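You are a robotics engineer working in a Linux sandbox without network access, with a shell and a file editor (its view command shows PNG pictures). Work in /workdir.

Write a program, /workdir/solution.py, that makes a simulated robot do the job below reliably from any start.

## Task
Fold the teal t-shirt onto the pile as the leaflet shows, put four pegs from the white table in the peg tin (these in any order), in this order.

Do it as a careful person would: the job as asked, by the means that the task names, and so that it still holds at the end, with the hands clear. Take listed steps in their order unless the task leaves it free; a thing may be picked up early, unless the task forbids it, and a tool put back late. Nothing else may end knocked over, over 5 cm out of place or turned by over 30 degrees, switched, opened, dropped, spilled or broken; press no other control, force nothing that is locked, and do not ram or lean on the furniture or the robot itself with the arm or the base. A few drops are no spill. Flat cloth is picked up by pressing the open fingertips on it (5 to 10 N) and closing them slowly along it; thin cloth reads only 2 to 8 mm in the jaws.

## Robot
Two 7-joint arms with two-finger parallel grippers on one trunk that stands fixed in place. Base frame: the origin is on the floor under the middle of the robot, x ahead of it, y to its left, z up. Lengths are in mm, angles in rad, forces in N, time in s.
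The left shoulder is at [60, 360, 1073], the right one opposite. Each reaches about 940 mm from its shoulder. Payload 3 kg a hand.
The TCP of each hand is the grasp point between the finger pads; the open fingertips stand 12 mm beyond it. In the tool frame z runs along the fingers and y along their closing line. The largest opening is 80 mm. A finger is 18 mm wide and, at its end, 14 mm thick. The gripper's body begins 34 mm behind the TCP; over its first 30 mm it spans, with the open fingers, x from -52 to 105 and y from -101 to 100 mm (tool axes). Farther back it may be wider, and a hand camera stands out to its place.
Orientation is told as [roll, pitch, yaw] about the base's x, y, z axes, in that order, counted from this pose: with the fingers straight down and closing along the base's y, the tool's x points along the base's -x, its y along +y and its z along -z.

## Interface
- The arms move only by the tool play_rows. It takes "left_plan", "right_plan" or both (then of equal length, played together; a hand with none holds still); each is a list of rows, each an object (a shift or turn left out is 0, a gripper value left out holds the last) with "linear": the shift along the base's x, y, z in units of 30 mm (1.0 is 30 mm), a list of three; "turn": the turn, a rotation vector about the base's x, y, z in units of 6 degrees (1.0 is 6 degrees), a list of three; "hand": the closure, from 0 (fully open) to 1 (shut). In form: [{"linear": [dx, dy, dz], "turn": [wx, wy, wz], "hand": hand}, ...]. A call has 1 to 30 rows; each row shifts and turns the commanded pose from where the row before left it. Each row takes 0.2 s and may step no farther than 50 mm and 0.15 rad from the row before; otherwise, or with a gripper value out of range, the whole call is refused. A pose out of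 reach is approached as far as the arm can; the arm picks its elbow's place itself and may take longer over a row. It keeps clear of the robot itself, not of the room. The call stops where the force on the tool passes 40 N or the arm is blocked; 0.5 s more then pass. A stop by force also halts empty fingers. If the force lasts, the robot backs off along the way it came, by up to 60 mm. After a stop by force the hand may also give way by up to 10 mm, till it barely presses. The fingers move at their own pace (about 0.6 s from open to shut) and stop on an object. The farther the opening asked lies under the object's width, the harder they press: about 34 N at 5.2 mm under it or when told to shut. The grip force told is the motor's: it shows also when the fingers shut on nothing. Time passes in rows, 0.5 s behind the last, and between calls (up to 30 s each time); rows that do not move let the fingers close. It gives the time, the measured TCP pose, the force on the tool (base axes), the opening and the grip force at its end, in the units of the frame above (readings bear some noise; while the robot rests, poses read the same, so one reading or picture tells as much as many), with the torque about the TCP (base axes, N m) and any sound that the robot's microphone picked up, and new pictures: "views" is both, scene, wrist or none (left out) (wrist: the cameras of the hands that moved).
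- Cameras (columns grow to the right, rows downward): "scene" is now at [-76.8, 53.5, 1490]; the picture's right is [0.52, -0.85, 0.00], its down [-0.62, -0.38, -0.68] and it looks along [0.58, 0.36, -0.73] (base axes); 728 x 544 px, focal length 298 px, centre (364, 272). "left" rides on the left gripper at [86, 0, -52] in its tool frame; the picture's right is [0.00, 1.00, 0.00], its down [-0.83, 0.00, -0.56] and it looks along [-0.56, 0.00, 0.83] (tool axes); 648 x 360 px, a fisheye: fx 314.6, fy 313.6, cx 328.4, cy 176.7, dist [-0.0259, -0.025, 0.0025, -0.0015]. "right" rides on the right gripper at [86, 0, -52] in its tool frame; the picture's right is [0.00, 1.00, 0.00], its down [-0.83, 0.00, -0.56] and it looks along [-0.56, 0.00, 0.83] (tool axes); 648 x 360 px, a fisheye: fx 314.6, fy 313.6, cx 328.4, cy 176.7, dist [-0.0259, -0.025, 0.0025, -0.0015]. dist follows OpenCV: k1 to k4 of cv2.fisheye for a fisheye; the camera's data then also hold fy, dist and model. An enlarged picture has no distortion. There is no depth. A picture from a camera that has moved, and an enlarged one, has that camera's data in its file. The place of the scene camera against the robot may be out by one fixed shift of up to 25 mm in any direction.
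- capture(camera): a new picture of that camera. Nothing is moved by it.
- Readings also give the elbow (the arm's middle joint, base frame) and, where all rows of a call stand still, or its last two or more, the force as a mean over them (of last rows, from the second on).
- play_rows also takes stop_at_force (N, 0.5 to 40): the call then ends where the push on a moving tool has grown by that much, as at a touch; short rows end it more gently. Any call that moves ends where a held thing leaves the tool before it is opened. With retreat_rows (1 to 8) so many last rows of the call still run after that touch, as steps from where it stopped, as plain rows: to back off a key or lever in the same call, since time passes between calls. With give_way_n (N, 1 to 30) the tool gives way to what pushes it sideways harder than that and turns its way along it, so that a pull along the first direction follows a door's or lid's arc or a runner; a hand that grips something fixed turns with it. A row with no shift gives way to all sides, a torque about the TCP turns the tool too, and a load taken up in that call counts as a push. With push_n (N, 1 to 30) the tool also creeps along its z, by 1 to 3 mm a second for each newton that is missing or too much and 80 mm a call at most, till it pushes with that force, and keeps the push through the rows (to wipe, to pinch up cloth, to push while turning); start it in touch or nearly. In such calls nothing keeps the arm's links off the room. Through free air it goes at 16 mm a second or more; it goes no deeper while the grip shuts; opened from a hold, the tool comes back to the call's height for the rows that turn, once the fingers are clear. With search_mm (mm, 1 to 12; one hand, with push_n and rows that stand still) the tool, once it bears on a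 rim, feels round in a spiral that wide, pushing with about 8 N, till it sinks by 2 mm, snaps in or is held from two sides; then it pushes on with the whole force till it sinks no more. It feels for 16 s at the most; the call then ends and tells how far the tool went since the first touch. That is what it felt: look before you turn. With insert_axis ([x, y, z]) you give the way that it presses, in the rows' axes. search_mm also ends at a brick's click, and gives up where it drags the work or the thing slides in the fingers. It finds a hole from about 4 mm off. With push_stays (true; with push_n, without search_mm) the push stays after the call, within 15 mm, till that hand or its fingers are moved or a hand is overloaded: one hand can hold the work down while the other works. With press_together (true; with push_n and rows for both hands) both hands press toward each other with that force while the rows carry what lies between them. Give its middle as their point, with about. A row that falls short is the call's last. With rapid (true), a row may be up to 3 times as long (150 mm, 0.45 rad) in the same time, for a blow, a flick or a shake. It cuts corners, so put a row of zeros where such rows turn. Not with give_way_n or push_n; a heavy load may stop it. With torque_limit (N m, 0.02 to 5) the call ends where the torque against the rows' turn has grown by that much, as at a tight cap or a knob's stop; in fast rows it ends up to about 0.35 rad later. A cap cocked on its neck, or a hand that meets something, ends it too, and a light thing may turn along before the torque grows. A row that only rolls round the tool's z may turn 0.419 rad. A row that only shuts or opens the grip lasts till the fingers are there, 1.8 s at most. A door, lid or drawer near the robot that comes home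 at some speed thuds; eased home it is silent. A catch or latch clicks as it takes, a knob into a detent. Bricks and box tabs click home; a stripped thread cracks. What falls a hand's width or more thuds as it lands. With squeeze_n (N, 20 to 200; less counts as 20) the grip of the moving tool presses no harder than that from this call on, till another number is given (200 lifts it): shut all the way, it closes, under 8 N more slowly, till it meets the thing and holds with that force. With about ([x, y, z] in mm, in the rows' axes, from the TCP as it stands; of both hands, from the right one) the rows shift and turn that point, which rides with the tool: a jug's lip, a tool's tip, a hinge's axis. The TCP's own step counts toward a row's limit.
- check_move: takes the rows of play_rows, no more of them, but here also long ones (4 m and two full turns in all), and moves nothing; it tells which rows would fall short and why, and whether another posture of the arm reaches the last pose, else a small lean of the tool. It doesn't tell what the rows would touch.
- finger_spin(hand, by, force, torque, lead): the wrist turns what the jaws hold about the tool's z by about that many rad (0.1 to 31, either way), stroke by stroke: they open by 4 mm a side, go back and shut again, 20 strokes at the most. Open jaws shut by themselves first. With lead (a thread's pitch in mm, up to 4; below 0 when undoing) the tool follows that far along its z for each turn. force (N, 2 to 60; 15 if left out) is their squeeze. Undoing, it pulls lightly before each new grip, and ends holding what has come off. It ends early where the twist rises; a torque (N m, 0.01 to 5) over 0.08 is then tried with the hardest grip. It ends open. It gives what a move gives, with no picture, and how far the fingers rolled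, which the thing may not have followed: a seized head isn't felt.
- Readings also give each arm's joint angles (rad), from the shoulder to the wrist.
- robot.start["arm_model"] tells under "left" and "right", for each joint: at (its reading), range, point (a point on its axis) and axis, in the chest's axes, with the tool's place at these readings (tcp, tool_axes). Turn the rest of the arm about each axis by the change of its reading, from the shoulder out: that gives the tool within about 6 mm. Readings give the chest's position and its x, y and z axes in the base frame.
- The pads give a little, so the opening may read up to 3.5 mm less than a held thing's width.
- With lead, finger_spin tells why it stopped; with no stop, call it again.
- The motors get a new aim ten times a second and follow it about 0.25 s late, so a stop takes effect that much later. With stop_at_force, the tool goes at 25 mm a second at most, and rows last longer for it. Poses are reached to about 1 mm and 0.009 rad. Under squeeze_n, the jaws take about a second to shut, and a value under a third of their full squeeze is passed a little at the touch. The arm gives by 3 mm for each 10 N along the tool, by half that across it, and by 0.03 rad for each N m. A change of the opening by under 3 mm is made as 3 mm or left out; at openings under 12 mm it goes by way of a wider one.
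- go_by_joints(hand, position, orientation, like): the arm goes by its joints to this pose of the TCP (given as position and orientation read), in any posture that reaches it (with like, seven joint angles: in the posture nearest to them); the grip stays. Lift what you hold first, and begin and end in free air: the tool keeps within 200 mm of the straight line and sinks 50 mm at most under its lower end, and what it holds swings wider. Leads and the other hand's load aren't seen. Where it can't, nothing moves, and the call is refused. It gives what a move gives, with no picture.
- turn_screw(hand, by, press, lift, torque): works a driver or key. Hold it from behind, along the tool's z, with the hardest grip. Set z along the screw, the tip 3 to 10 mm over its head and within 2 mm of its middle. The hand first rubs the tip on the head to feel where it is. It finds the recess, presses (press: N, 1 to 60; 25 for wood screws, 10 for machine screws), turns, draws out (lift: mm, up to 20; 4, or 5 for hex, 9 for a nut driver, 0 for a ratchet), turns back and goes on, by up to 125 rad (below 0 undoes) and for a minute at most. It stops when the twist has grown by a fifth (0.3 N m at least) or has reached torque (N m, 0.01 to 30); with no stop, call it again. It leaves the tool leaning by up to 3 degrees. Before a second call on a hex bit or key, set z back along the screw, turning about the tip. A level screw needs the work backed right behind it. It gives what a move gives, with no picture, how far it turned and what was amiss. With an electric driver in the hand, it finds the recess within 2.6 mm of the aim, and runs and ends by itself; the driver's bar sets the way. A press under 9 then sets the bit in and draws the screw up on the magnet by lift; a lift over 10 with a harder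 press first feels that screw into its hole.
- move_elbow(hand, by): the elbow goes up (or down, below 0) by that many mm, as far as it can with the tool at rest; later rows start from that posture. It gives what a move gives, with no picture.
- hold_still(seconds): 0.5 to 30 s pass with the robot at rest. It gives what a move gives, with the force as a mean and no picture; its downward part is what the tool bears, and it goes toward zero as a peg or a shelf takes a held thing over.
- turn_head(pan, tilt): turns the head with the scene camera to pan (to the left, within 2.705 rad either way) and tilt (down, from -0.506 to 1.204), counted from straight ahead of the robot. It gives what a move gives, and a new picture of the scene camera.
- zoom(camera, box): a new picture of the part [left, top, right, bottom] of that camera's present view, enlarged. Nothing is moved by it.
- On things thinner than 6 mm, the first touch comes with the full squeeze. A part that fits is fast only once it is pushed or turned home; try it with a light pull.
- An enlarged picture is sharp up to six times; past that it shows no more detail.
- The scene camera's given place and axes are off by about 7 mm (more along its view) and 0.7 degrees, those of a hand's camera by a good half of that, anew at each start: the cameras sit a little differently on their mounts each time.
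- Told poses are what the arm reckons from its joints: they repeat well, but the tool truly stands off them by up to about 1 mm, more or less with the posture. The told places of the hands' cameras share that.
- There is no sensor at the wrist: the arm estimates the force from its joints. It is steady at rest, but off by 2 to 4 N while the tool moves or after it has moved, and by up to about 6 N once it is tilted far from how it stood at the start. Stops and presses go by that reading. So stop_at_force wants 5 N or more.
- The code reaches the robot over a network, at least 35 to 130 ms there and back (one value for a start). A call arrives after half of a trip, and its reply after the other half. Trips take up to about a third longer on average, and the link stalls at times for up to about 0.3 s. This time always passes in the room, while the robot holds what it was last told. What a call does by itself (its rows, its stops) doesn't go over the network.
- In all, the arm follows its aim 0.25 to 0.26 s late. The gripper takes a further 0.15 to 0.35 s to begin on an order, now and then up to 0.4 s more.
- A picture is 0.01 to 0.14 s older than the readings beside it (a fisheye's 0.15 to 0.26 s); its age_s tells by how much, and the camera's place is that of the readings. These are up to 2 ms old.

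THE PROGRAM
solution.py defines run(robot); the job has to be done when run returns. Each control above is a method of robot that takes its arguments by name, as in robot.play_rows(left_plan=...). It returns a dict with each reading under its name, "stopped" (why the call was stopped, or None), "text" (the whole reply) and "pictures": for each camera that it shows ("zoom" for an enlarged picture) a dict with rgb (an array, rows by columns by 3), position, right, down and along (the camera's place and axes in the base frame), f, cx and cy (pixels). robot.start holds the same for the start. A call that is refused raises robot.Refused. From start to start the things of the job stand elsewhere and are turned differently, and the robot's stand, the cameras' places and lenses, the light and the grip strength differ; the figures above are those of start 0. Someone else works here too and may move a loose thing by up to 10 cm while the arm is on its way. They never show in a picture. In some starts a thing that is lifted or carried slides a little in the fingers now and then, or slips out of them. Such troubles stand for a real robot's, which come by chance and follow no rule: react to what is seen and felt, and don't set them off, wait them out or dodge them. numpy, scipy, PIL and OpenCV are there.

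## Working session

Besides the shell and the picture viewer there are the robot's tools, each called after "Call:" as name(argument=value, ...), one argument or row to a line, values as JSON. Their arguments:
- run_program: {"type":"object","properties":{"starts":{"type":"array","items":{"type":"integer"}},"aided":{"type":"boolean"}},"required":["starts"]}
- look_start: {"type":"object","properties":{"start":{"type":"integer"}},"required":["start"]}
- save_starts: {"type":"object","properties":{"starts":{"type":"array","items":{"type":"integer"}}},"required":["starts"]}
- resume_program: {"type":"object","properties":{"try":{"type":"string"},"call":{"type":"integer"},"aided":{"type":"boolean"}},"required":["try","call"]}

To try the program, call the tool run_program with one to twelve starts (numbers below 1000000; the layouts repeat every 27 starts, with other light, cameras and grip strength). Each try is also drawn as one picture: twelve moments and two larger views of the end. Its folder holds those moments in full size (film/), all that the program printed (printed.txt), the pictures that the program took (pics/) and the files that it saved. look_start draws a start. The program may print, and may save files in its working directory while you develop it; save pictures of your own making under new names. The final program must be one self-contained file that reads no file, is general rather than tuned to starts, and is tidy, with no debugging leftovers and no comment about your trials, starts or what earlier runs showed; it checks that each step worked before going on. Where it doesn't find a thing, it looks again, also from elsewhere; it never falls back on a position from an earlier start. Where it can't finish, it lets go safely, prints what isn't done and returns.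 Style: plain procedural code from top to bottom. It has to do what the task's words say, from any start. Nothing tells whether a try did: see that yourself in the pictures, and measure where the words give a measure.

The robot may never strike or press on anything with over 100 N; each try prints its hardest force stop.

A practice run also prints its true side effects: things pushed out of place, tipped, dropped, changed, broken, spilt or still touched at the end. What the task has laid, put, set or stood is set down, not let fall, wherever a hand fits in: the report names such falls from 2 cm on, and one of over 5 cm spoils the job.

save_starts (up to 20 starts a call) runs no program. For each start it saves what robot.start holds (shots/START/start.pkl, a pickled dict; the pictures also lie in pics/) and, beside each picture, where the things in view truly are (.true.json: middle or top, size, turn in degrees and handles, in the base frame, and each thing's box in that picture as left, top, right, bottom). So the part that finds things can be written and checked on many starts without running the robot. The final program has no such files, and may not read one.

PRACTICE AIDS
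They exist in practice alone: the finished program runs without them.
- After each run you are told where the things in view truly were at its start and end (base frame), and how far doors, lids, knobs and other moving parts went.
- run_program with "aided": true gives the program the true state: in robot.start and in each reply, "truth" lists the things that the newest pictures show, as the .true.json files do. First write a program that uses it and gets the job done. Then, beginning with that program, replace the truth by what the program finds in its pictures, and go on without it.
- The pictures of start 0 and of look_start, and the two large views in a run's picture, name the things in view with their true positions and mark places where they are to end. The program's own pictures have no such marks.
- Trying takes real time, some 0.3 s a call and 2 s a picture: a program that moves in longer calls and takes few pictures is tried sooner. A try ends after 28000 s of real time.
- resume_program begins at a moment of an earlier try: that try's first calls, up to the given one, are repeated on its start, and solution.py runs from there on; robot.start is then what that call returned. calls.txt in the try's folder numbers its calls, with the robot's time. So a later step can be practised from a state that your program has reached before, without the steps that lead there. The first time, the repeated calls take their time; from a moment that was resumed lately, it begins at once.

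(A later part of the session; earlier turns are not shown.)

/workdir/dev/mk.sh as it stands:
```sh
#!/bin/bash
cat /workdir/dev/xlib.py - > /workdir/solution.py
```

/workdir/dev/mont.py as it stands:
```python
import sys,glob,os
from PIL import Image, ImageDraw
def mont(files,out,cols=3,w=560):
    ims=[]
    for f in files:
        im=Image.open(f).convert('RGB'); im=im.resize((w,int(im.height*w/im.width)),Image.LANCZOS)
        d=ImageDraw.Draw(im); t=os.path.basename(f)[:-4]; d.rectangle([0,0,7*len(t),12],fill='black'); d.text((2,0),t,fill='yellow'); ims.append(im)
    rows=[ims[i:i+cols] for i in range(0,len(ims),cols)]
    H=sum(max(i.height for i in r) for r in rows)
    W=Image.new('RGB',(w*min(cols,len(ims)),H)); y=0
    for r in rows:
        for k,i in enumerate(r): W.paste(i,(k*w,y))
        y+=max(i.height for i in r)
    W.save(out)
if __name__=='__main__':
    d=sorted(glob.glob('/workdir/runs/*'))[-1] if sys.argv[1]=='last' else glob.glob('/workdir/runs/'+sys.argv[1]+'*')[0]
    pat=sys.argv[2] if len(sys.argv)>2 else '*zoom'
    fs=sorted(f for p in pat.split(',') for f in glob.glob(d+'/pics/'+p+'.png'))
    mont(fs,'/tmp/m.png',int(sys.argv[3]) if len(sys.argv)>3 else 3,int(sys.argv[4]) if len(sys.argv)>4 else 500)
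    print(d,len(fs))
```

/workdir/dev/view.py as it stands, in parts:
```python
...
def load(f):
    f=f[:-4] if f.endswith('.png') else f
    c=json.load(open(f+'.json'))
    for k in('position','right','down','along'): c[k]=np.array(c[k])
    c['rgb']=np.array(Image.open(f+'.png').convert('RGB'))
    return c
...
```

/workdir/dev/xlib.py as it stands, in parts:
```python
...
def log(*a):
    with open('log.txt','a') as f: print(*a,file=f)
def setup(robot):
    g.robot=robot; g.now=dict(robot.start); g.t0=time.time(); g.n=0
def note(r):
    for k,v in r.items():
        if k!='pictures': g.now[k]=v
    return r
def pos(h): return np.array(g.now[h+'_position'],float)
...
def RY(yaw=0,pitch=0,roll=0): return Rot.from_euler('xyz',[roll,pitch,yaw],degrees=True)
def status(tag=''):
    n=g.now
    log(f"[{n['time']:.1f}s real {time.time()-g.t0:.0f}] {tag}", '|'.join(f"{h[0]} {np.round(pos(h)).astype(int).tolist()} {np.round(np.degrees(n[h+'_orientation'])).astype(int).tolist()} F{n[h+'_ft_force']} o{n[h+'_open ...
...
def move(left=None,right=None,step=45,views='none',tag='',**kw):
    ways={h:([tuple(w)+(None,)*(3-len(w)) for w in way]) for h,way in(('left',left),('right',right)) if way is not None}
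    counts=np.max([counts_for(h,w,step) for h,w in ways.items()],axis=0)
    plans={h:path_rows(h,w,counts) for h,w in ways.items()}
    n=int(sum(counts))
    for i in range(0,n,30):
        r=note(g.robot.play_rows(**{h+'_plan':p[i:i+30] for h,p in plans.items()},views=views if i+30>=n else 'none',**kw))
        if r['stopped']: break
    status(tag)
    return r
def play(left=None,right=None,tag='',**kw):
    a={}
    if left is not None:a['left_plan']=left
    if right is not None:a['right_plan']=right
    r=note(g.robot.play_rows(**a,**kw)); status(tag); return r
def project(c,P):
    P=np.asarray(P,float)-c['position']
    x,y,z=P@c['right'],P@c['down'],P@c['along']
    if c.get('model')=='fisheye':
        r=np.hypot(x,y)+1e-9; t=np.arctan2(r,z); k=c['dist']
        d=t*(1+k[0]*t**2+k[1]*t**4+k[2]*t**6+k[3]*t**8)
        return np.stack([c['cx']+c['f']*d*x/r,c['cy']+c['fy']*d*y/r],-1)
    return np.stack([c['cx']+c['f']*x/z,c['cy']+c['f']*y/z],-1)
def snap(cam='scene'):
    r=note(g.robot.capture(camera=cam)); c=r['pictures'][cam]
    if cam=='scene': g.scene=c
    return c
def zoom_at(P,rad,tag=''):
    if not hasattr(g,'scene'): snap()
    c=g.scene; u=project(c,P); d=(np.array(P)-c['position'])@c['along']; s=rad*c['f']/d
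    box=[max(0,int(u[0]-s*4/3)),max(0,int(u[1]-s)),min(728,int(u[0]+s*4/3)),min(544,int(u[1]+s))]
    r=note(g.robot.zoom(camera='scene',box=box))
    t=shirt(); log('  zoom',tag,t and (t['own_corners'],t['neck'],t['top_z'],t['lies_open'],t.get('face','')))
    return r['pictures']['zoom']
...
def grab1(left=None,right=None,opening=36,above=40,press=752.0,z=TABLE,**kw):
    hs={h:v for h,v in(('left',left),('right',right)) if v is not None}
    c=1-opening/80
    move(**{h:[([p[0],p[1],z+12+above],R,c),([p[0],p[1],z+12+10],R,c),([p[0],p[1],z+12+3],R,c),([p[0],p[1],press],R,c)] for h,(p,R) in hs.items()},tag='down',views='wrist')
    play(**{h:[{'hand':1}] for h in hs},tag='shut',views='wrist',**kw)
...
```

View /tmp/t.png

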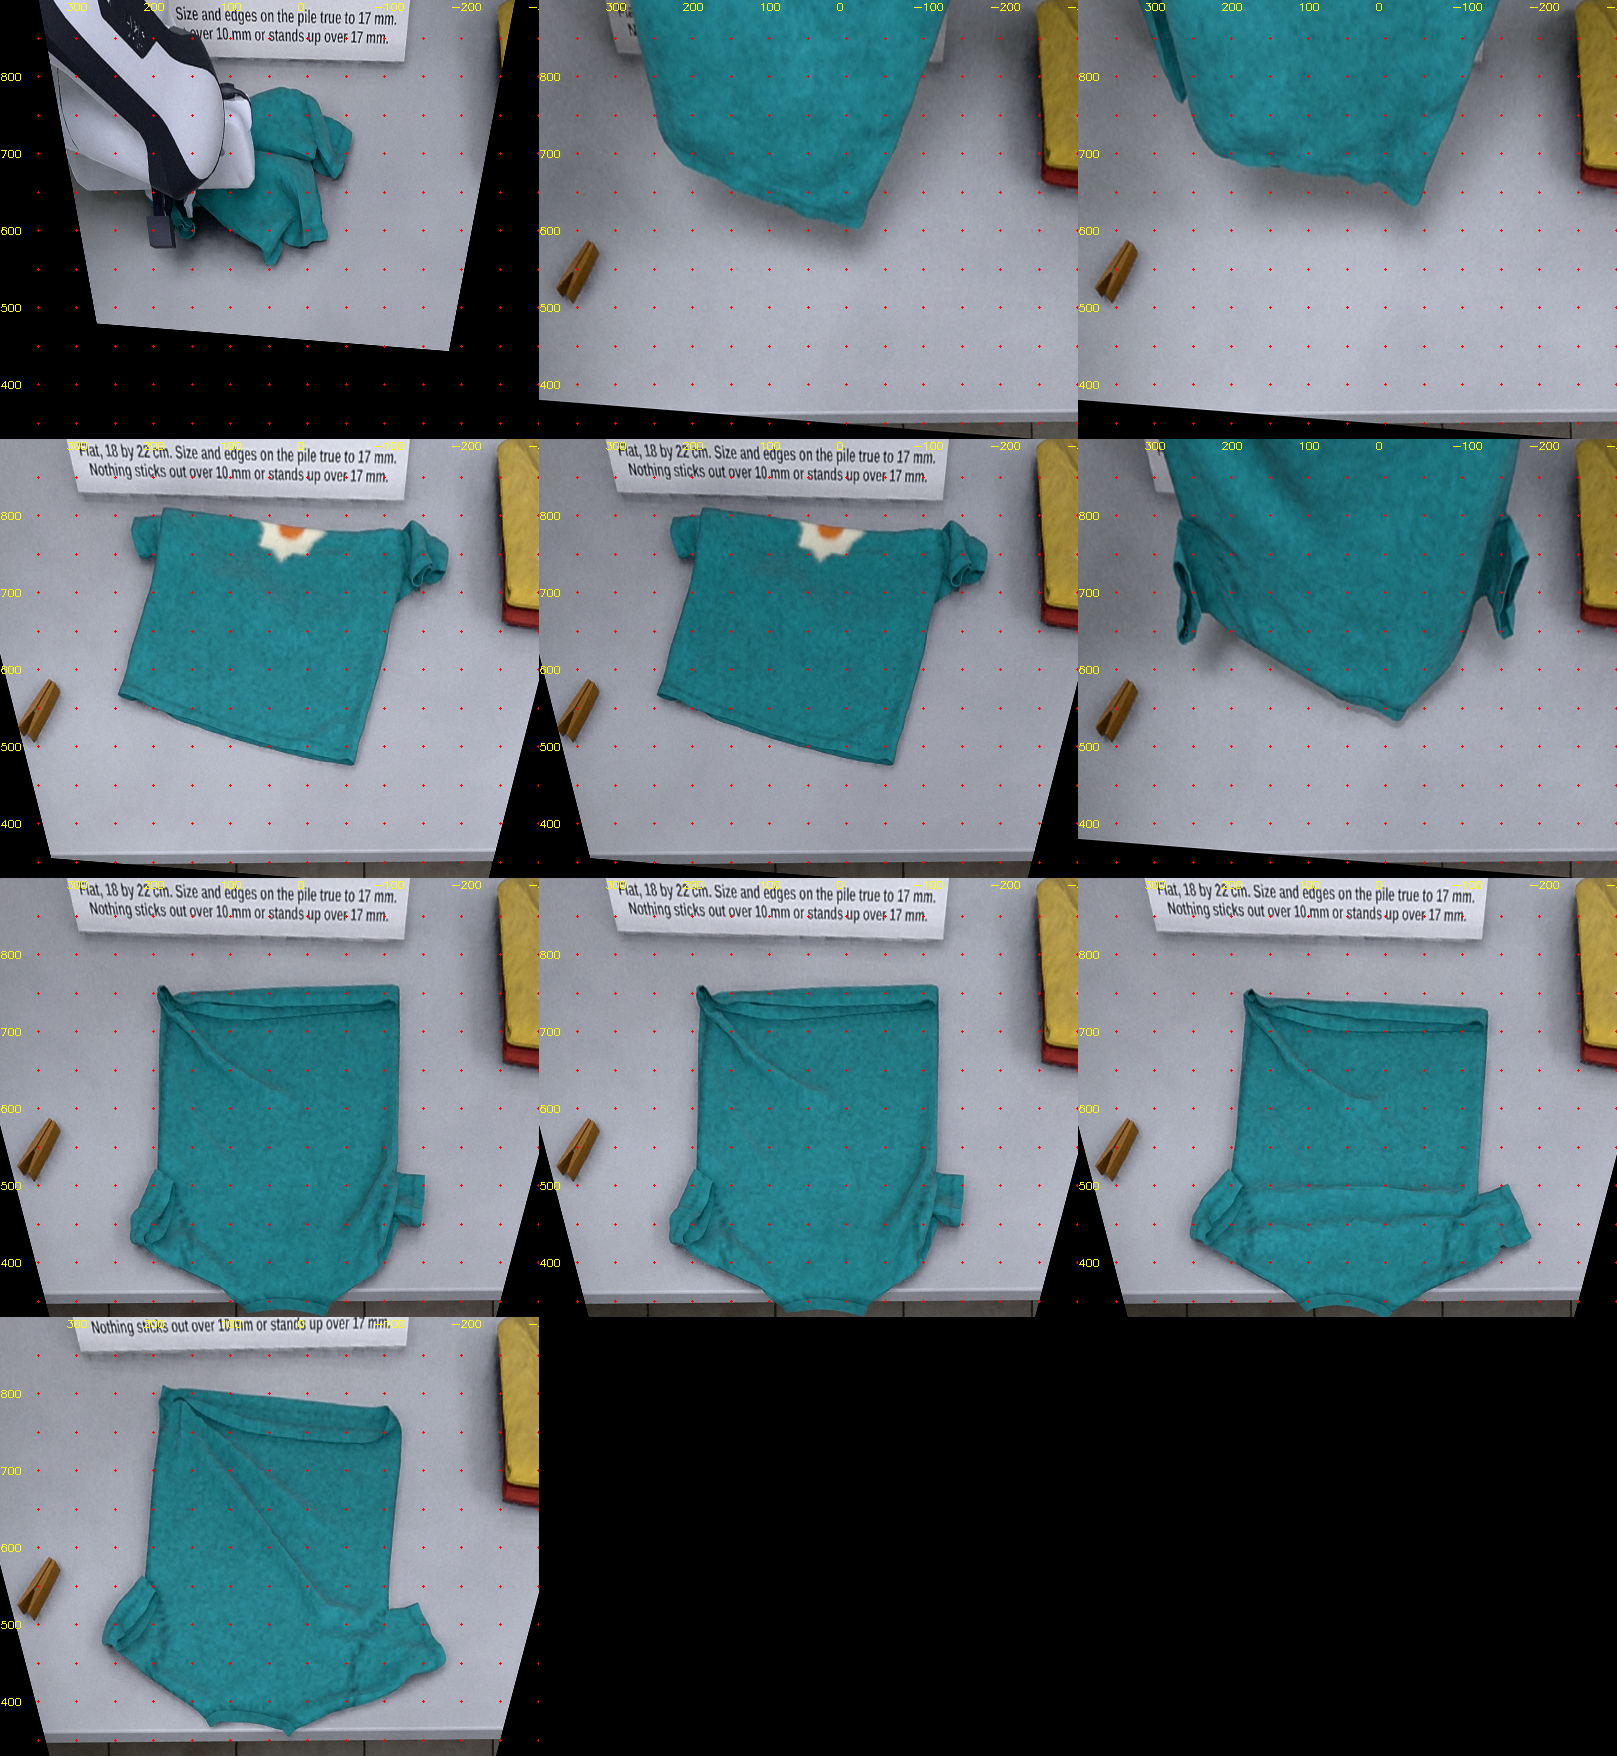

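```bash
cd /workdir/dev; cat > layouts.py <<'EOF'
import json,glob,numpy as np,cv2
from view import load
from xlib import project
ims=[]
S=5.0
for s in range(27):
    th={}
    for f in glob.glob(f'/workdir/shots/{s}/pics/*.true.json'):
        for t in json.load(open(f))['things']: th[(t['name'],tuple(t.get('centre',t.get('top'))))]=t
    c=load(glob.glob(f'/workdir/shots/{s}/pics/*scene.png')[0])
    x1,y1=1150,900
    X,Y=np.meshgrid(np.arange(x1,100,-S),np.arange(y1,-900,-S),indexing='ij')
    u=project(c,np.stack([X,Y,np.full_like(X,740.)],-1)).astype(np.float32)
    im=cv2.remap(c['rgb'],u[...,0],u[...,1],cv2.INTER_LINEAR)//2+60
    P=lambda p:(int((y1-p[1])/S),int((x1-p[0])/S))
    for sg in(1,-1): cv2.circle(im,P((60,360*sg)),int(795/S),(255,255,255),1)
    cv2.line(im,P((100,0)),P((1150,0)),(0,0,0),1)
    row=[s]
    for (n,cn),t in th.items():
        if n=='teal t-shirt': cv2.circle(im,P(cn),int(120/S),(0,255,255),1); row.append(('sh',cn[:2])); continue
        a=np.radians(t['yaw']); e1=np.array([np.cos(a),np.sin(a)]); e2=np.array([-e1[1],e1[0]]); w,h=t['size'][:2]
        pts=np.array([P(np.array(cn[:2])+i*e1*w/2+j*e2*h/2) for i,j in((1,1),(1,-1),(-1,-1),(-1,1))])
        col={'peg':(255,128,0),'leaflet':(0,0,255)}.get(n,(255,255,0) if 'yellow' in n else (255,0,0))
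        cv2.polylines(im,[pts],True,col,1)
    cv2.putText(im,str(s),(3,18),0,0.7,(0,255,0),2)
    ims.append(im)
while len(ims)%4: ims.append(ims[0]*0)
cv2.imwrite('/tmp/t.png',np.vstack([np.hstack(ims[i:i+4]) for i in range(0,len(ims),4)])[...,::-1])
EOF
python3 layouts.py
```

```text
(no output)
```

View /tmp/t.png

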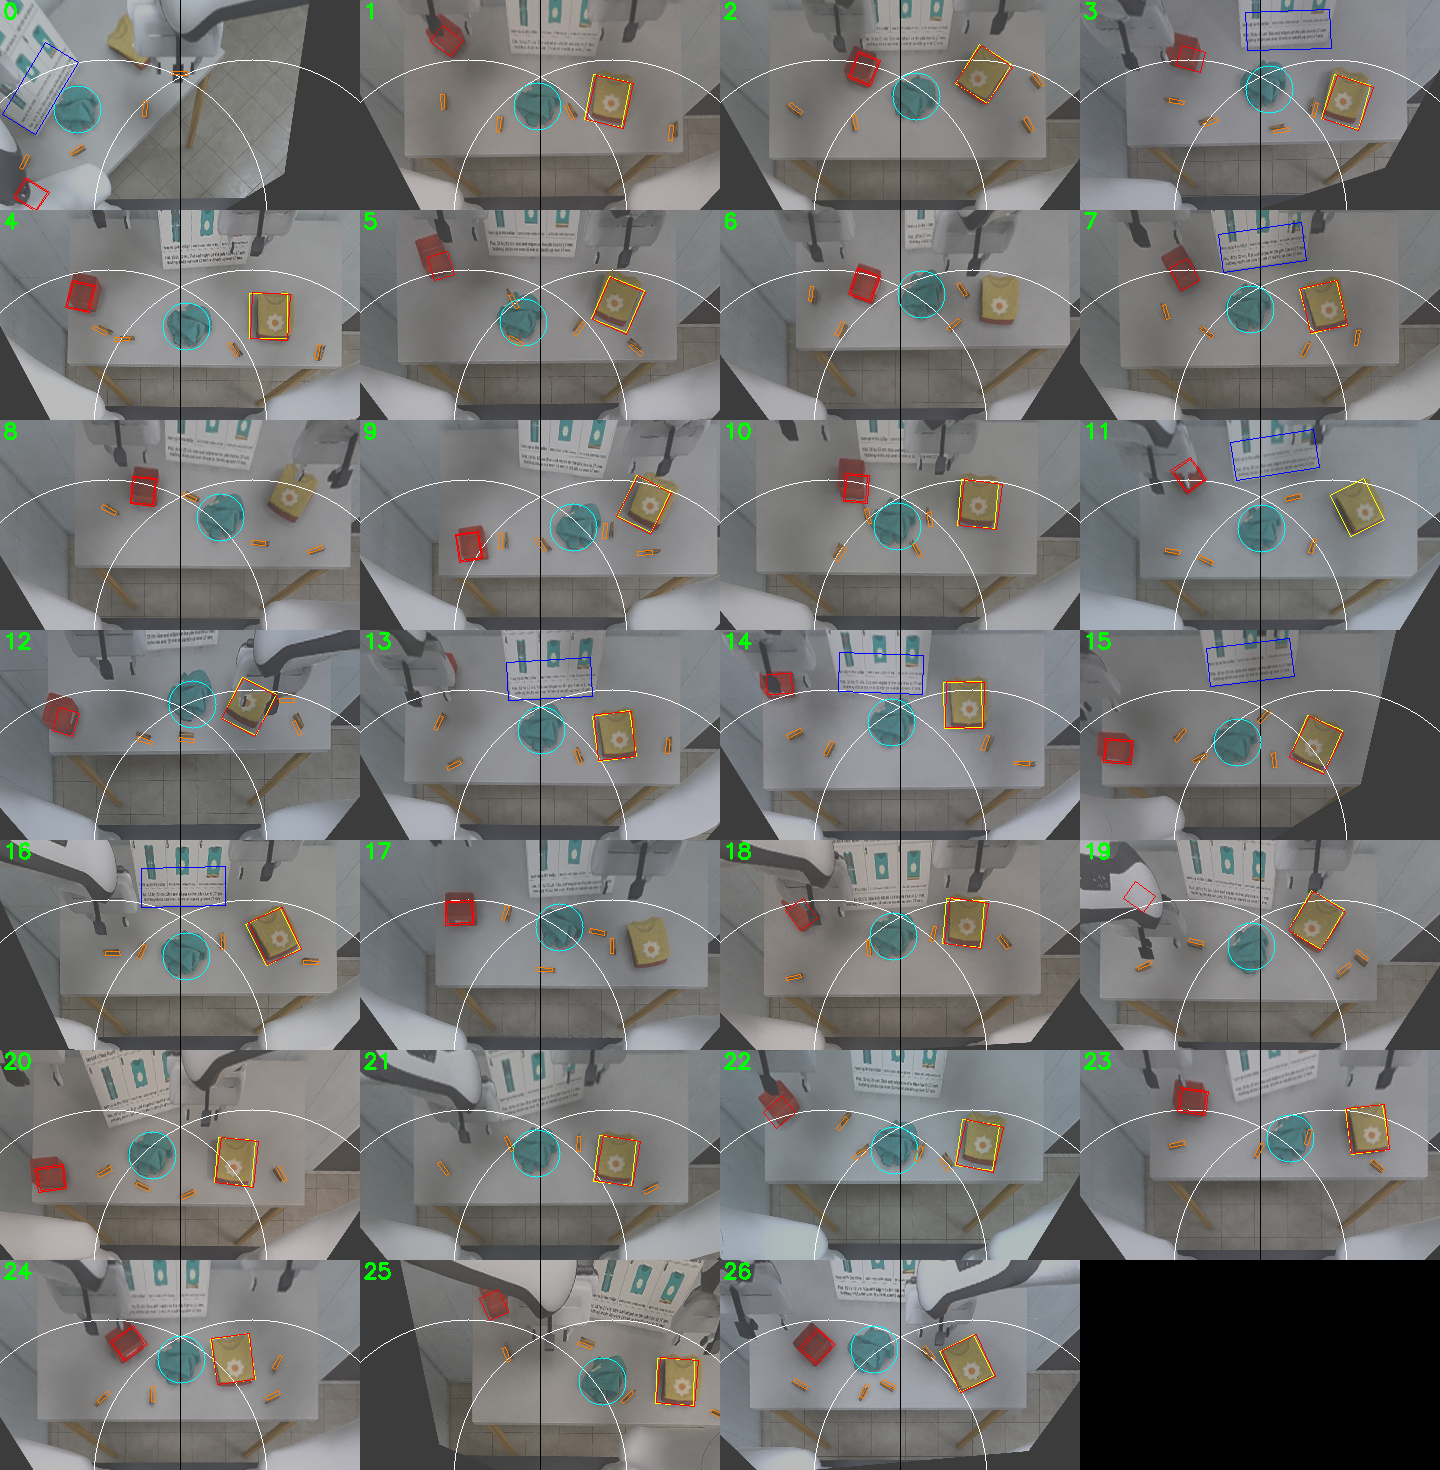

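```bash
cd /workdir/dev; ./mk.sh <<'EOF'
def run(robot):
    setup(robot); note(robot.hold_still(seconds=0.5))
    A=np.array([486,-157.]); B=np.array([768,-108.])
    move(left=[([470,100,950],RY(27),0.7),([*A,900],RY(27),0.7)],right=[([700,-300,950],RY(-5),0.7),([*B,900],RY(-5),0.7)])
    grab1(left=(A,RY(27)),right=(B,RY(-5)),opening=26)
    move(left=[([*A,790],None)],right=[([*B,790],None)],step=15)
    d=np.linalg.norm(A-B)+10
    move(left=[([500,-40,1000],RY(-20)),([620,50+d/2,1250],RY(-74))],right=[([700,-240,1000],RY(-50)),([620,50-d/2,1250],RY(-100))],step=35)
    snap(); zoom_at([620,50,1000],300)
    way=[(780,1230),(700,1150),(410,870),(320,775)]
    move(left=[([x,50+d/2,z],None) for x,z in way],right=[([x,50-d/2,z],None) for x,z in way],step=30,views='wrist')
    zoom_at([560,50,740],300)
EOF
```

```text
(no output)
```

Call:
resume_program(
  try="009_start14",
  call=50,
  aided=true,
)

```text
start 14: the program ran to its end; ended at 131 s after 10 calls; force stops 0; side effects: none; picture: runs/011_start14/film.png
truly, at the start (base frame, mm): teal t-shirt middle [686.0, 42.0, 763.0], its own corners (two of the hem, then the upper outer ends) [[656.0, 38.0, 751.0], [647.0, 19.0, 741.0], [730.0, -12.0, 741.0], [598.0, 98.0, 741.0]], the middle of its top edge [736.0, 80.0, 742.0], 23% lying open; peg middle [483.0, -610.0, 748.0], turned -93.0 degrees; peg tin inside top [880.0, 602.0, 744.0], turned -88.0 degrees; peg middle [561.0, 358.0, 748.0], turned 149.0 degrees; peg middle [585.0, -426.0, 748.0], turned -21.0 degrees; peg middle [634.0, 528.0, 748.0], turned -64.0 degrees; folded yellow t-shirt middle [776.0, -316.0, 771.0], turned -89.0 degrees; folded red t-shirt middle [775.0, -324.0, 750.0], turned -91.0 degrees;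 leaflet middle [932.0, 94.0, 873.0], turned -92.0 degrees
truly, at the end (base frame, mm): teal t-shirt middle [583.0, 65.0, 744.0], its own corners (two of the hem, then the upper outer ends) [[810.0, 189.0, 749.0], [765.0, -92.0, 761.0], [454.0, -153.0, 744.0], [480.0, 258.0, 762.0]], the middle of its top edge [389.0, 86.0, 742.0], 92% lying open; peg middle [483.0, -610.0, 748.0], turned -93.0 degrees; peg tin inside top [880.0, 602.0, 744.0], turned -88.0 degrees; peg middle [561.0, 358.0, 748.0], turned 149.0 degrees; peg middle [585.0, -426.0, 748.0], turned -21.0 degrees; peg middle [634.0, 528.0, 748.0], turned -64.0 degrees
```

```bash
cd /workdir/dev; cat ../runs/011_start14/log.txt; cat ../runs/011_start14/printed.txt; ls ../runs/011_start14/pics; python3 mont.py last '*zoom,*left,*right' 3 500
```

```text
[118.0s real 4]  l [482, -107, 910] [0, 0, 27] F[-2.7, 0.7, 0.2] o23.9 g0.0|r [756, -138, 908] [0, 0, -5] F[-0.4, 0.1, 3.2] o23.9 g0.0 
[119.9s real 8] down l [485, -131, 852] [0, 0, 27] F[-2.0, 1.5, 1.0] o27.0 g0.1|r [764, -119, 831] [0, 0, -5] F[-2.1, 0.4, 2.5] o27.0 g0.2 
[121.0s real 10] shut l [485, -131, 852] [0, 0, 27] F[-1.8, 1.6, 1.1] o0.0 g18.9|r [764, -119, 831] [0, 0, -5] F[-2.0, 0.4, 2.4] o0.0 g18.7 
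[124.6s real 13]  l [486, -157, 791] [0, 0, 27] F[-0.4, 0.9, 1.5] o0.0 g19.1|r [768, -107, 790] [0, 0, -5] F[-0.5, 1.1, 1.3] o0.0 g18.5 
[129.6s real 17]  l [618, 197, 1250] [0, 0, -74] F[-1.4, -1.3, -1.5] o0.0 g19.2|r [620, -98, 1250] [0, 0, -100] F[0.8, 1.8, 2.4] o0.0 g19.0 
  zoom  ([[810.0, 189.0, 749.0], [765.0, -92.0, 761.0], [454.0, -153.0, 744.0], [480.0, 258.0, 762.0]], [389.0, 86.0, 742.0], 766.0, 0.92, '')
[131.2s real 22]  l [726, 198, 1237] [0, 0, -74] F[-4.2, 0.5, 0.5] o0.0 g18.4|r [714, -99, 1238] [0, 0, -100] F[-1.0, 0.1, 1.4] o0.0 g19.0 
  zoom  ([[810.0, 189.0, 749.0], [765.0, -92.0, 761.0], [454.0, -153.0, 744.0], [480.0, 258.0, 762.0]], [389.0, 86.0, 742.0], 766.0, 0.92, '')
069_zoom.json
069_zoom.png
073_left.json
073_left.png
073_right.json
073_right.png
074_left.json
074_left.png
074_right.json
074_right.png
078_scene.json
078_scene.png
079_zoom.json
079_zoom.png
080_left.json
080_left.png
080_right.json
080_right.png
081_zoom.json
081_zoom.png
/workdir/runs/011_start14 9
```

View /tmp/m.png

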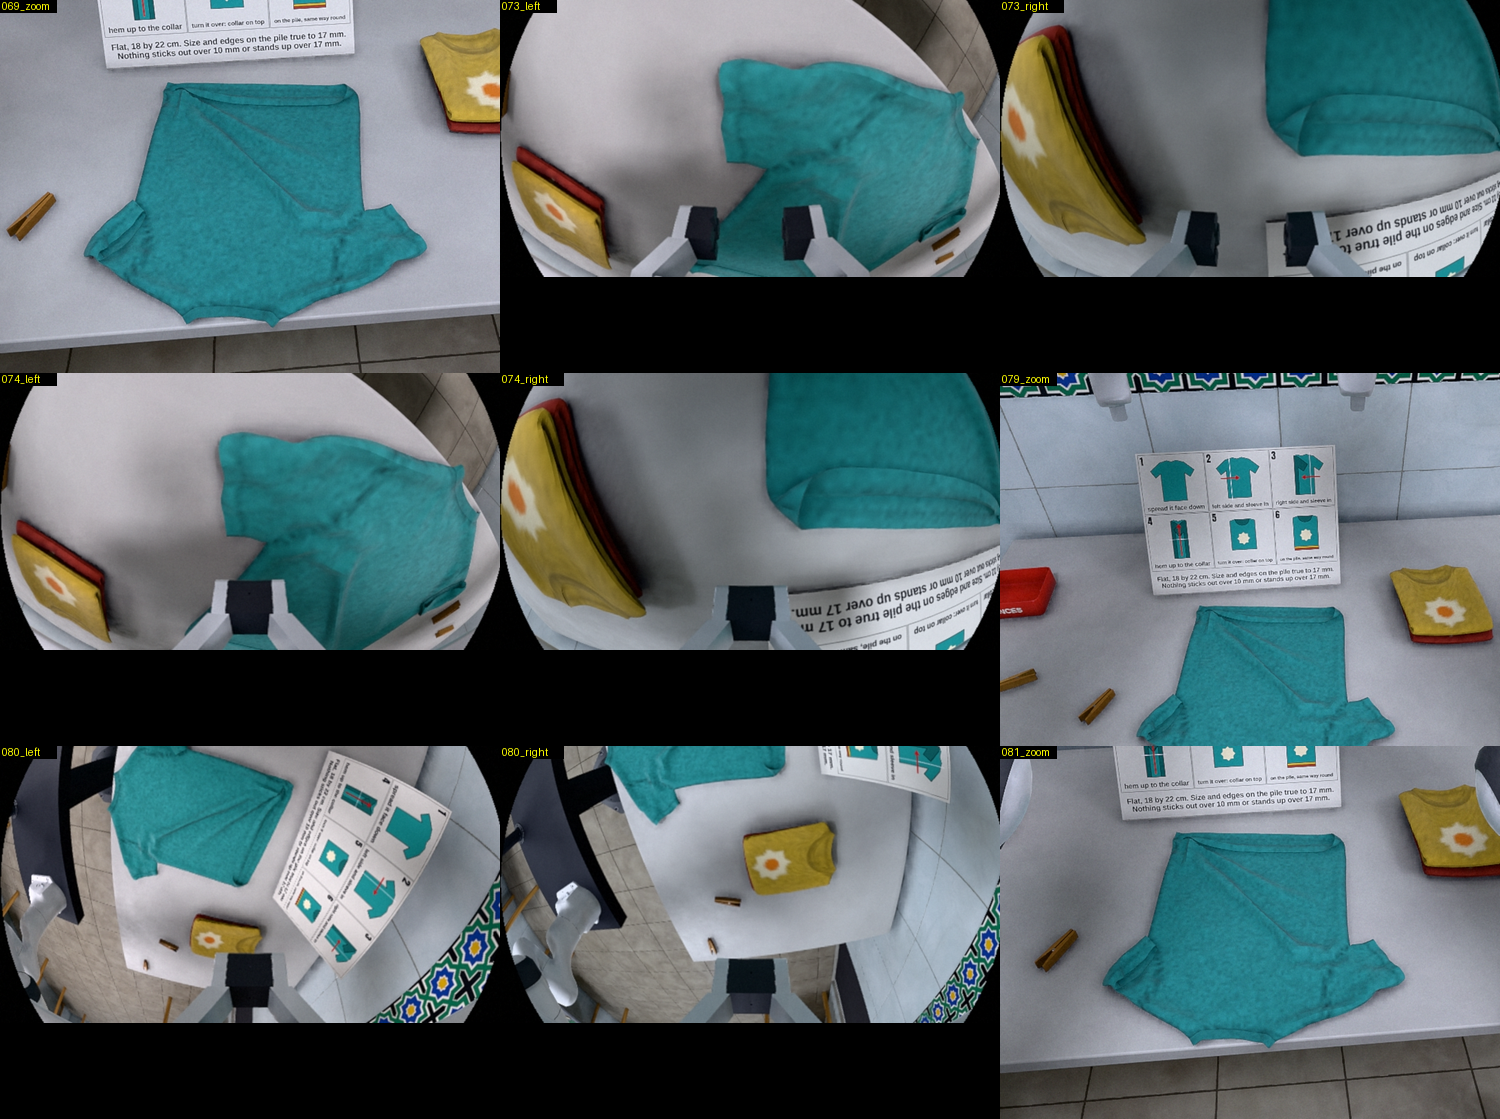

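```bash
cd /workdir/dev; python3 - <<'EOF'
s=open('xlib.py').read()
s=s.replace("""        if r['stopped']: break
    status(tag)""","""        if r['stopped'] or 'short' in r['text']: log('   TEXT',r['text'][:r['text'].find('time:')][:600]); break
    status(tag)""")
open('xlib.py','w').write(s)
EOF
./mk.sh <<'EOF'
def run(robot):
    setup(robot); note(robot.hold_still(seconds=0.5))
    A=np.array([486,-157.]); B=np.array([768,-108.])
    r=move(left=[([470,100,950],RY(27),0.7),([*A,900],RY(27),0.7)],right=[([700,-300,950],RY(-5),0.7),([*B,900],RY(-5),0.7)])
    log(r['text']); log([k for k in r])
    r=robot.check_move(left_plan=[{'linear':[0,-3,-4]}],right_plan=[{'linear':[0,2,-4]}]); log(r)
    move(left=[([620,200,1250],RY(-74))],right=[([620,-100,1250],RY(-100))])
    r=move(left=[([780,200,1230],RY(-74))],right=[([780,-100,1230],RY(-100))]); log(r['text'])
    log(robot.start.get('arm_model'))
EOF
```

```text
(no output)
```

Call:
resume_program(
  try="009_start14",
  call=50,
)

```text
start 14: the program ran to its end; ended at 125 s after 5 calls; force stops 0; side effects: none; picture: runs/012_start14/film.png
truly, at the start (base frame, mm): teal t-shirt middle [686.0, 42.0, 763.0], its own corners (two of the hem, then the upper outer ends) [[656.0, 38.0, 751.0], [647.0, 19.0, 741.0], [730.0, -12.0, 741.0], [598.0, 98.0, 741.0]], the middle of its top edge [736.0, 80.0, 742.0], 23% lying open; peg middle [483.0, -610.0, 748.0], turned -93.0 degrees; peg tin inside top [880.0, 602.0, 744.0], turned -88.0 degrees; peg middle [561.0, 358.0, 748.0], turned 149.0 degrees; peg middle [585.0, -426.0, 748.0], turned -21.0 degrees; peg middle [634.0, 528.0, 748.0], turned -64.0 degrees; folded yellow t-shirt middle [776.0, -316.0, 771.0], turned -89.0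 degrees; folded red t-shirt middle [775.0, -324.0, 750.0], turned -91.0 degrees; leaflet middle [932.0, 94.0, 873.0], turned -92.0 degrees
truly, at the end (base frame, mm): teal t-shirt middle [583.0, 65.0, 744.0], its own corners (two of the hem, then the upper outer ends) [[810.0, 189.0, 749.0], [765.0, -92.0, 761.0], [454.0, -153.0, 744.0], [480.0, 258.0, 762.0]], the middle of its top edge [389.0, 86.0, 742.0], 92% lying open; peg middle [483.0, -610.0, 748.0], turned -93.0 degrees; peg tin inside top [880.0, 602.0, 744.0], turned -88.0 degrees; peg middle [561.0, 358.0, 748.0], turned 149.0 degrees; peg middle [585.0, -426.0, 748.0], turned -21.0 degrees; peg middle [634.0, 528.0, 748.0], turned -64.0 degrees
```

```bash
cd /workdir/dev; cat ../runs/012_start14/log.txt | cut -c1-900; python3 -c "
import pickle;d=pickle.load(open('/workdir/shots/14/start.pkl','rb'));print(d['arm_model'])"
```

```text
   TEXT 
[118.0s real 4]  l [482, -107, 910] [0, 0, 27] F[-2.7, 0.7, 0.2] o23.9 g0.0|r [756, -138, 908] [0, 0, -5] F[-0.4, 0.1, 3.2] o23.9 g0.0 
time: 118.0
left_position: [482.4, -107.4, 909.5]
left_orientation: [-0.004, 0.002, 0.473]
left_ft_force: [-2.7, 0.7, 0.2]
left_wrist_torque: [-0.12, -0.1, -0.11]
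left_opening: 23.9
left_grasp_force: 0.0
left_joint angles: [0.236, 0.538, 0.653, 1.888, -0.422, 0.853, 1.576]
left_elbow: [260.3, 260.0, 1310.9]
left hand out of reach, approached as far as the arm can: row 15 (row 15: the arm would meet the other arm; short by 7.0 mm and 0.0 rad)
right_position: [755.8, -138.5, 908.1]
right_orientation: [-0.004, -0.002, -0.091]
right_ft_force: [-0.4, 0.1, 3.2]
right_wrist_torque: [-0.25, -0.18, -0.01]
right_opening: 23.9
right_grasp_force: 0.0
right_joint angles: [0.01, 0.782, 0.403, 1.389, -0.333, 1.037, 0.571]
right_elbow: [335.8, -324.9, 1244.1]
left joints allow a turn about the tool's z of: [5.585, -0.524]
right joints allow a turn about the tool's z of: [1.222, -4.538]
chest position: [0.1, -0.0, 1073.0]
chest axes: [[1.0, 0.0, 0.0], [0.0, 1.0, 0.0], [0.0, 0.0, 1.0]]
head pan, tilt: [-0.079, 0.77]
['stopped', 'text', 'time', 'left_position', 'left_orientation', 'left_ft_force', 'left_wrist_torque', 'left_opening', 'left_grasp_force', 'left_joint angles', 'left_elbow', 'left hand out of reach, approached as far as the arm can', 'right_position', 'right_orientation', 'right_ft_force', 'right_wrist_torque', 'right_opening', 'right_grasp_force', 'right_joint angles', 'right_elbow', "left joints allow a turn about the tool's z of", "right joints allow a turn about the tool's z of", 'chest position', 'chest axes', 'head pan, tilt', 'pictures']
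{'stopped': None, 'text': 'left hand would fall short: row 1 (row 1: the arm would meet the other arm; short by 25.0 mm and 0.0 rad; another posture of the arm reaches the last pose)\nright hand would fall short: row 1 (row 1: the arm would meet the other arm; short by 13.0 mm and 0.0 rad; another posture of the arm reaches the last pose)', 'left hand would fall short': 'row 1 (row 1: the arm would meet the other arm; short by 25.0 mm and 0.0 rad; another posture of the arm reaches the last pose)', 'right hand would fall short': 'row 1 (row 1: the arm would meet the other arm; short by 13.0 mm and 0.0 rad; another posture of the arm reaches the last pose)', 'pictures': {}}
[122.3s real 7]  l [622, 199, 1249] [0, 0, -74] F[-0.5, -1.1, 0.3] o23.9 g0.1|r [620, -101, 1250] [0, 0, -100] F[0.0, 2.5, 0.7] o23.9 g0.2 
   TEXT 
[124.7s real 9]  l [740, 200, 1235] [0, 0, -74] F[-0.3, 1.0, -1.4] o23.9 g0.1|r [714, -100, 1238] [0, 0, -100] F[0.5, 1.6, 0.6] o23.9 g0.1 
time: 124.7
left_position: [740.3, 199.5, 1235.3]
left_orientation: [0.001, 0.0, -1.292]
left_ft_force: [-0.3, 1.0, -1.4]
left_wrist_torque: [-0.02, 0.07, -0.03]
left_opening: 23.9
left_grasp_force: 0.1
left_joint angles: [-0.086, 0.716, 0.731, 0.702, -0.473, 1.833, -0.913]
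left_elbow: [317.9, 327.0, 1270.8]
right_position: [713.7, -99.6, 1238.1]
right_orientation: [0.003, 0.0, -1.749]
right_ft_force: [0.5, 1.6, 0.6]
right_wrist_torque: [-0.33, 0.01, -0.03]
right_opening: 23.9
right_grasp_force: 0.1
right_joint angles: [0.555, 0.812, -0.588, 0.459, 0.443, 1.927, 2.037]
right_elbow: [318.8, -253.0, 1241.0]
right hand out of reach, approached as far as the arm can: row 3 (row 3: joint 7 at its end (1 is at the shoulder); short by 27.0 mm and 0.0 rad)
left joints allow a turn about the tool's z of: [2.793, -2.967]
right joints allow a turn about the tool's z of: [0.0, -5.76]
chest position: [-0.0, -0.0, 1073.0]
chest axes: [[1.0, 0.0, 0.0], [0.0, 1.0, 0.0], [0.0, 0.0, 1.0]]
head pan, tilt: [-0.079, 0.77]
{'left': {'at': [0.01693, -0.15691, 0.02478, 2.34991, 0.00471, 0.94667, 0.0391], 'range': [[-2.86234, 2.86234], [-1.72788, 1.72788], [-2.86234, 2.86234], [0.10472, 3.03687], [-2.86234, 2.86234], [-0.57596, 3.12414], [-3.64774, 2.07694]], 'point': [[60.0, 360.0, 0.0], [60.0, 360.0, 0.0], [10.6, 360.8, 312.1], [92.0, 357.4, 325.0], [451.9, 343.1, 168.2], [451.9, 343.1, 168.2], [540.0, 339.7, 61.4]], 'axis': [[0.0, 0.0, -1.0], [0.0169, 0.9999, 0.0], [0.1562, -0.0026, -0.9877], [0.0414, 0.9991, 0.0039], [-0.8119, 0.0314, 0.5829], [0.0387, 0.9993, 0.0001], [-0.0018, 0.0, 1.0]], 'slides': [False, False, False, False, False, False, False], 'tcp': [540.2, 339.7, -38.6], 'tool_axes': [[-1.0, -0.0005, -0.0018], [-0.0005, 1.0, 0.0], [0.0018, 0.0, -1.0]]}, 'right': {'at': [0.28449, 0.2529, 0.10367, 1.70641, -0.0281, 1.18351, 0.39549], 'range': [[-2.86234, 2.86234], [-1.72788, 1.72788], [-2.86234, 2.
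{'left': {'at': [0.01693, -0.15691, 0.02478, 2.34991, 0.00471, 0.94667, 0.0391], 'range': [[-2.86234, 2.86234], [-1.72788, 1.72788], [-2.86234, 2.86234], [0.10472, 3.03687], [-2.86234, 2.86234], [-0.57596, 3.12414], [-3.64774, 2.07694]], 'point': [[60.0, 360.0, 0.0], [60.0, 360.0, 0.0], [10.6, 360.8, 312.1], [92.0, 357.4, 325.0], [451.9, 343.1, 168.2], [451.9, 343.1, 168.2], [540.0, 339.7, 61.4]], 'axis': [[0.0, 0.0, -1.0], [0.0169, 0.9999, 0.0], [0.1562, -0.0026, -0.9877], [0.0414, 0.9991, 0.0039], [-0.8119, 0.0314, 0.5829], [0.0387, 0.9993, 0.0001], [-0.0018, 0.0, 1.0]], 'slides': [False, False, False, False, False, False, False], 'tcp': [540.2, 339.7, -38.6], 'tool_axes': [[-1.0, -0.0005, -0.0018], [-0.0005, 1.0, 0.0], [0.0018, 0.0, -1.0]]}, 'right': {'at': [0.28449, 0.2529, 0.10367, 1.70641, -0.0281, 1.18351, 0.39549], 'range': [[-2.86234, 2.86234], [-1.72788, 1.72788], [-2.86234, 2.86234], [0.10472, 3.03687], [-2.86234, 2.86234], [-0.57596, 3.12414], [-3.64774, 2.07694]], 'point': [[60.0, -360.0, 0.0], [60.0, -360.0, 0.0], [135.9, -337.8, 305.9], [209.7, -307.3, 285.4], [567.5, -160.5, 216.8], [567.5, -160.5, 216.8], [648.8, -126.6, 109.8]], 'axis': [[0.0, 0.0, 1.0], [-0.2806, 0.9598, 0.0], [0.2401, 0.0702, 0.9682], [-0.3753, 0.9266, 0.0259], [0.8546, 0.3567, -0.3775], [-0.3852, 0.9228, -0.0001], [0.0003, 0.0, -1.0]], 'slides': [False, False, False, False, False, False, False], 'tcp': [648.8, -126.6, 9.8], 'tool_axes': [[-1.0, 0.0, -0.0003], [0.0, 1.0, 0.0], [0.0003, 0.0, -1.0]]}}
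```

```bash
cd /workdir/dev; python3 - <<'EOF'
s=open('xlib.py').read()
s=s.replace("""if r['stopped'] or 'short' in r['text']: log('   TEXT',r['text'][:r['text'].find('time:')][:600]); break""","""bad=[k+': '+str(v) for k,v in r.items() if 'out of reach' in k]
        if r['stopped'] or bad: log('   TEXT',bad); break""")
s+='''
def arc(p,q,height,z0=760,z1=762,n=8):
    p=np.array(p[:2],float);q=np.array(q[:2],float)
    return [np.r_[p+(q-p)*(1-np.cos(t))/2,z0+(z1-z0)*t/np.pi+height*np.sin(t)] for t in np.linspace(0,np.pi,n+1)[1:]]
def letgo(*hs,opening=36,up=900):
    play(**{h:[{'hand':1-opening/80}] for h in hs},tag='open')
    move(**{h:[(pos(h)+[0,0,25],None),([*pos(h)[:2],up],None)] for h in hs})
def clear(*hs):
    move(**{h:[([430,520*(1 if h=='left' else -1),1050],RY(0))] for h in hs})
'''
open('xlib.py','w').write(s)
EOF
./mk.sh <<'EOF'
def run(robot):
    setup(robot); note(robot.hold_still(seconds=0.5)); snap()
    for A,B,yaw in (([486,-157.],[504,100],27),([768,-108.],[777,12],-5)):
        move(right=[([*A,900],RY(yaw),0.7)])
        grab1(right=(A,RY(yaw)),opening=26)
        r=np.linalg.norm(np.subtract(A,B))/2
        move(right=[(p,RY(-4)) for p in arc(A,B,0.7*r)],step=25,views='wrist')
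        letgo('right'); clear('right')
        zoom_at([600,50,740],280)
EOF
```

```text
(no output)
```

Call:
resume_program(
  try="009_start14",
  call=50,
  aided=true,
)

```text
start 14: the program ran to its end; ended at 147 s after 18 calls; force stops 0; side effects: none; picture: runs/013_start14/film.png
truly, at the start (base frame, mm): teal t-shirt middle [686.0, 42.0, 763.0], its own corners (two of the hem, then the upper outer ends) [[656.0, 38.0, 751.0], [647.0, 19.0, 741.0], [730.0, -12.0, 741.0], [598.0, 98.0, 741.0]], the middle of its top edge [736.0, 80.0, 742.0], 23% lying open; peg middle [483.0, -610.0, 748.0], turned -93.0 degrees; peg tin inside top [880.0, 602.0, 744.0], turned -88.0 degrees; peg middle [561.0, 358.0, 748.0], turned 149.0 degrees; peg middle [585.0, -426.0, 748.0], turned -21.0 degrees; peg middle [634.0, 528.0, 748.0], turned -64.0 degrees; folded yellow t-shirt middle [776.0, -316.0, 771.0], turned -89.0 degrees; folded red t-shirt middle [775.0, -324.0, 750.0], turned -91.0 degrees; leaflet middle [932.0, 94.0, 873.0], turned -92.0 degrees
truly, at the end (base frame, mm): teal t-shirt middle [587.0, 84.0, 747.0], its own corners (two of the hem, then the upper outer ends) [[810.0, 189.0, 749.0], [775.0, -52.0, 745.0], [500.0, 55.0, 767.0], [480.0, 258.0, 762.0]], the middle of its top edge [391.0, 84.0, 742.0], 74% lying open; peg middle [483.0, -610.0, 748.0], turned -93.0 degrees; peg tin inside top [880.0, 602.0, 744.0], turned -88.0 degrees; peg middle [561.0, 358.0, 748.0], turned 149.0 degrees; peg middle [585.0, -426.0, 748.0], turned -21.0 degrees; peg middle [634.0, 528.0, 748.0], turned -64.0 degrees
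```

```bash
cd /workdir/dev; cat ../runs/013_start14/log.txt | cut -c1-300;  python3 mont.py last '*zoom,*right' 3 500
```

```text
[117.2s real 4]  l [429, 520, 1100] [0, 0, 0] F[-0.5, -0.2, -0.1] o39.9 g0.0|r [485, -157, 900] [0, 0, 27] F[1.1, 1.1, 1.8] o23.9 g0.2 
[118.9s real 9] down l [429, 520, 1100] [0, 0, 0] F[-0.5, 0.5, 0.0] o39.9 g0.2|r [488, -157, 755] [0, 0, 27] F[-1.3, -0.2, 9.0] o27.0 g0.0 
[120.1s real 16] shut l [429, 520, 1100] [0, 0, 0] F[-0.4, 0.6, -0.1] o39.9 g0.0|r [487, -156, 755] [0, 0, 27] F[-1.7, 1.4, 10.5] o0.8 g23.7 
[125.0s real 37]  l [429, 520, 1100] [0, 0, 0] F[-0.9, 1.3, 0.6] o39.9 g0.2|r [504, 100, 759] [0, 0, -4] F[0.4, -0.8, 2.6] o0.4 g23.6 
[126.2s real 42] open l [429, 520, 1100] [0, 0, 0] F[-0.9, 1.2, 0.4] o39.9 g0.1|r [504, 100, 759] [0, 0, -4] F[0.4, -0.6, 2.5] o36.5 g0.1 
[127.5s real 48]  l [429, 520, 1100] [0, 0, 0] F[-1.5, 0.9, 0.4] o39.9 g0.0|r [504, 99, 899] [0, 0, -4] F[0.8, 1.2, 1.3] o36.5 g0.1 
[131.8s real 53]  l [429, 520, 1100] [0, 0, 0] F[-3.3, 1.1, 0.1] o39.9 g0.0|r [430, -520, 1050] [0, 0, 0] F[-0.5, 0.8, 1.3] o36.5 g0.1 
  zoom  ([[810.0, 189.0, 749.0], [775.0, -52.0, 745.0], [500.0, 55.0, 767.0], [480.0, 258.0, 762.0]], [391.0, 84.0, 742.0], 782.0, 0.74, '')
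[135.1s real 56]  l [429, 520, 1101] [0, 0, 0] F[-2.6, -0.6, -0.6] o39.9 g0.1|r [768, -107, 901] [0, 0, -4] F[-0.6, -0.2, 3.2] o24.3 g0.1 
[136.8s real 61] down l [429, 520, 1100] [0, 0, 0] F[-2.1, -0.9, 0.2] o39.9 g0.1|r [768, -108, 752] [0, 0, -5] F[1.2, -0.1, 5.0] o24.3 g0.0 
[138.0s real 63] shut l [429, 520, 1100] [0, 0, 0] F[-2.0, -0.8, 0.2] o39.9 g0.1|r [768, -108, 752] [0, 0, -5] F[-1.3, 0.9, 6.0] o0.0 g17.0 
   TEXT ['right hand out of reach, approached as far as the arm can: row 7 (row 7: the arm is stretched; short by 6.0 mm and 0.0 rad)']
[140.1s real 65]  l [429, 520, 1100] [0, 0, 0] F[-1.9, -0.5, 0.5] o39.9 g0.1|r [776, 3, 781] [0, 0, -4] F[0.2, -0.1, 2.1] o0.0 g16.9 
[141.4s real 65] open l [429, 520, 1100] [0, 0, 0] F[-2.2, -0.4, 0.6] o39.9 g0.2|r [776, 3, 781] [0, 0, -4] F[0.2, -0.1, 2.2] o35.9 g0.2 
[142.8s real 66]  l [429, 520, 1100] [0, 0, 0] F[-2.5, -1.5, 0.9] o39.9 g0.1|r [776, 3, 899] [0, 0, -4] F[0.7, 0.7, 1.5] o35.9 g0.1 
[146.5s real 68]  l [429, 520, 1100] [0, 0, 0] F[-3.2, 0.4, 1.7] o39.9 g0.1|r [428, -520, 1050] [0, 0, 1] F[0.5, -0.2, 0.9] o35.9 g0.0 
  zoom  ([[810.0, 189.0, 749.0], [775.0, -52.0, 745.0], [500.0, 55.0, 767.0], [480.0, 258.0, 762.0]], [391.0, 84.0, 742.0], 782.0, 0.74, '')
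/workdir/runs/013_start14 9
```

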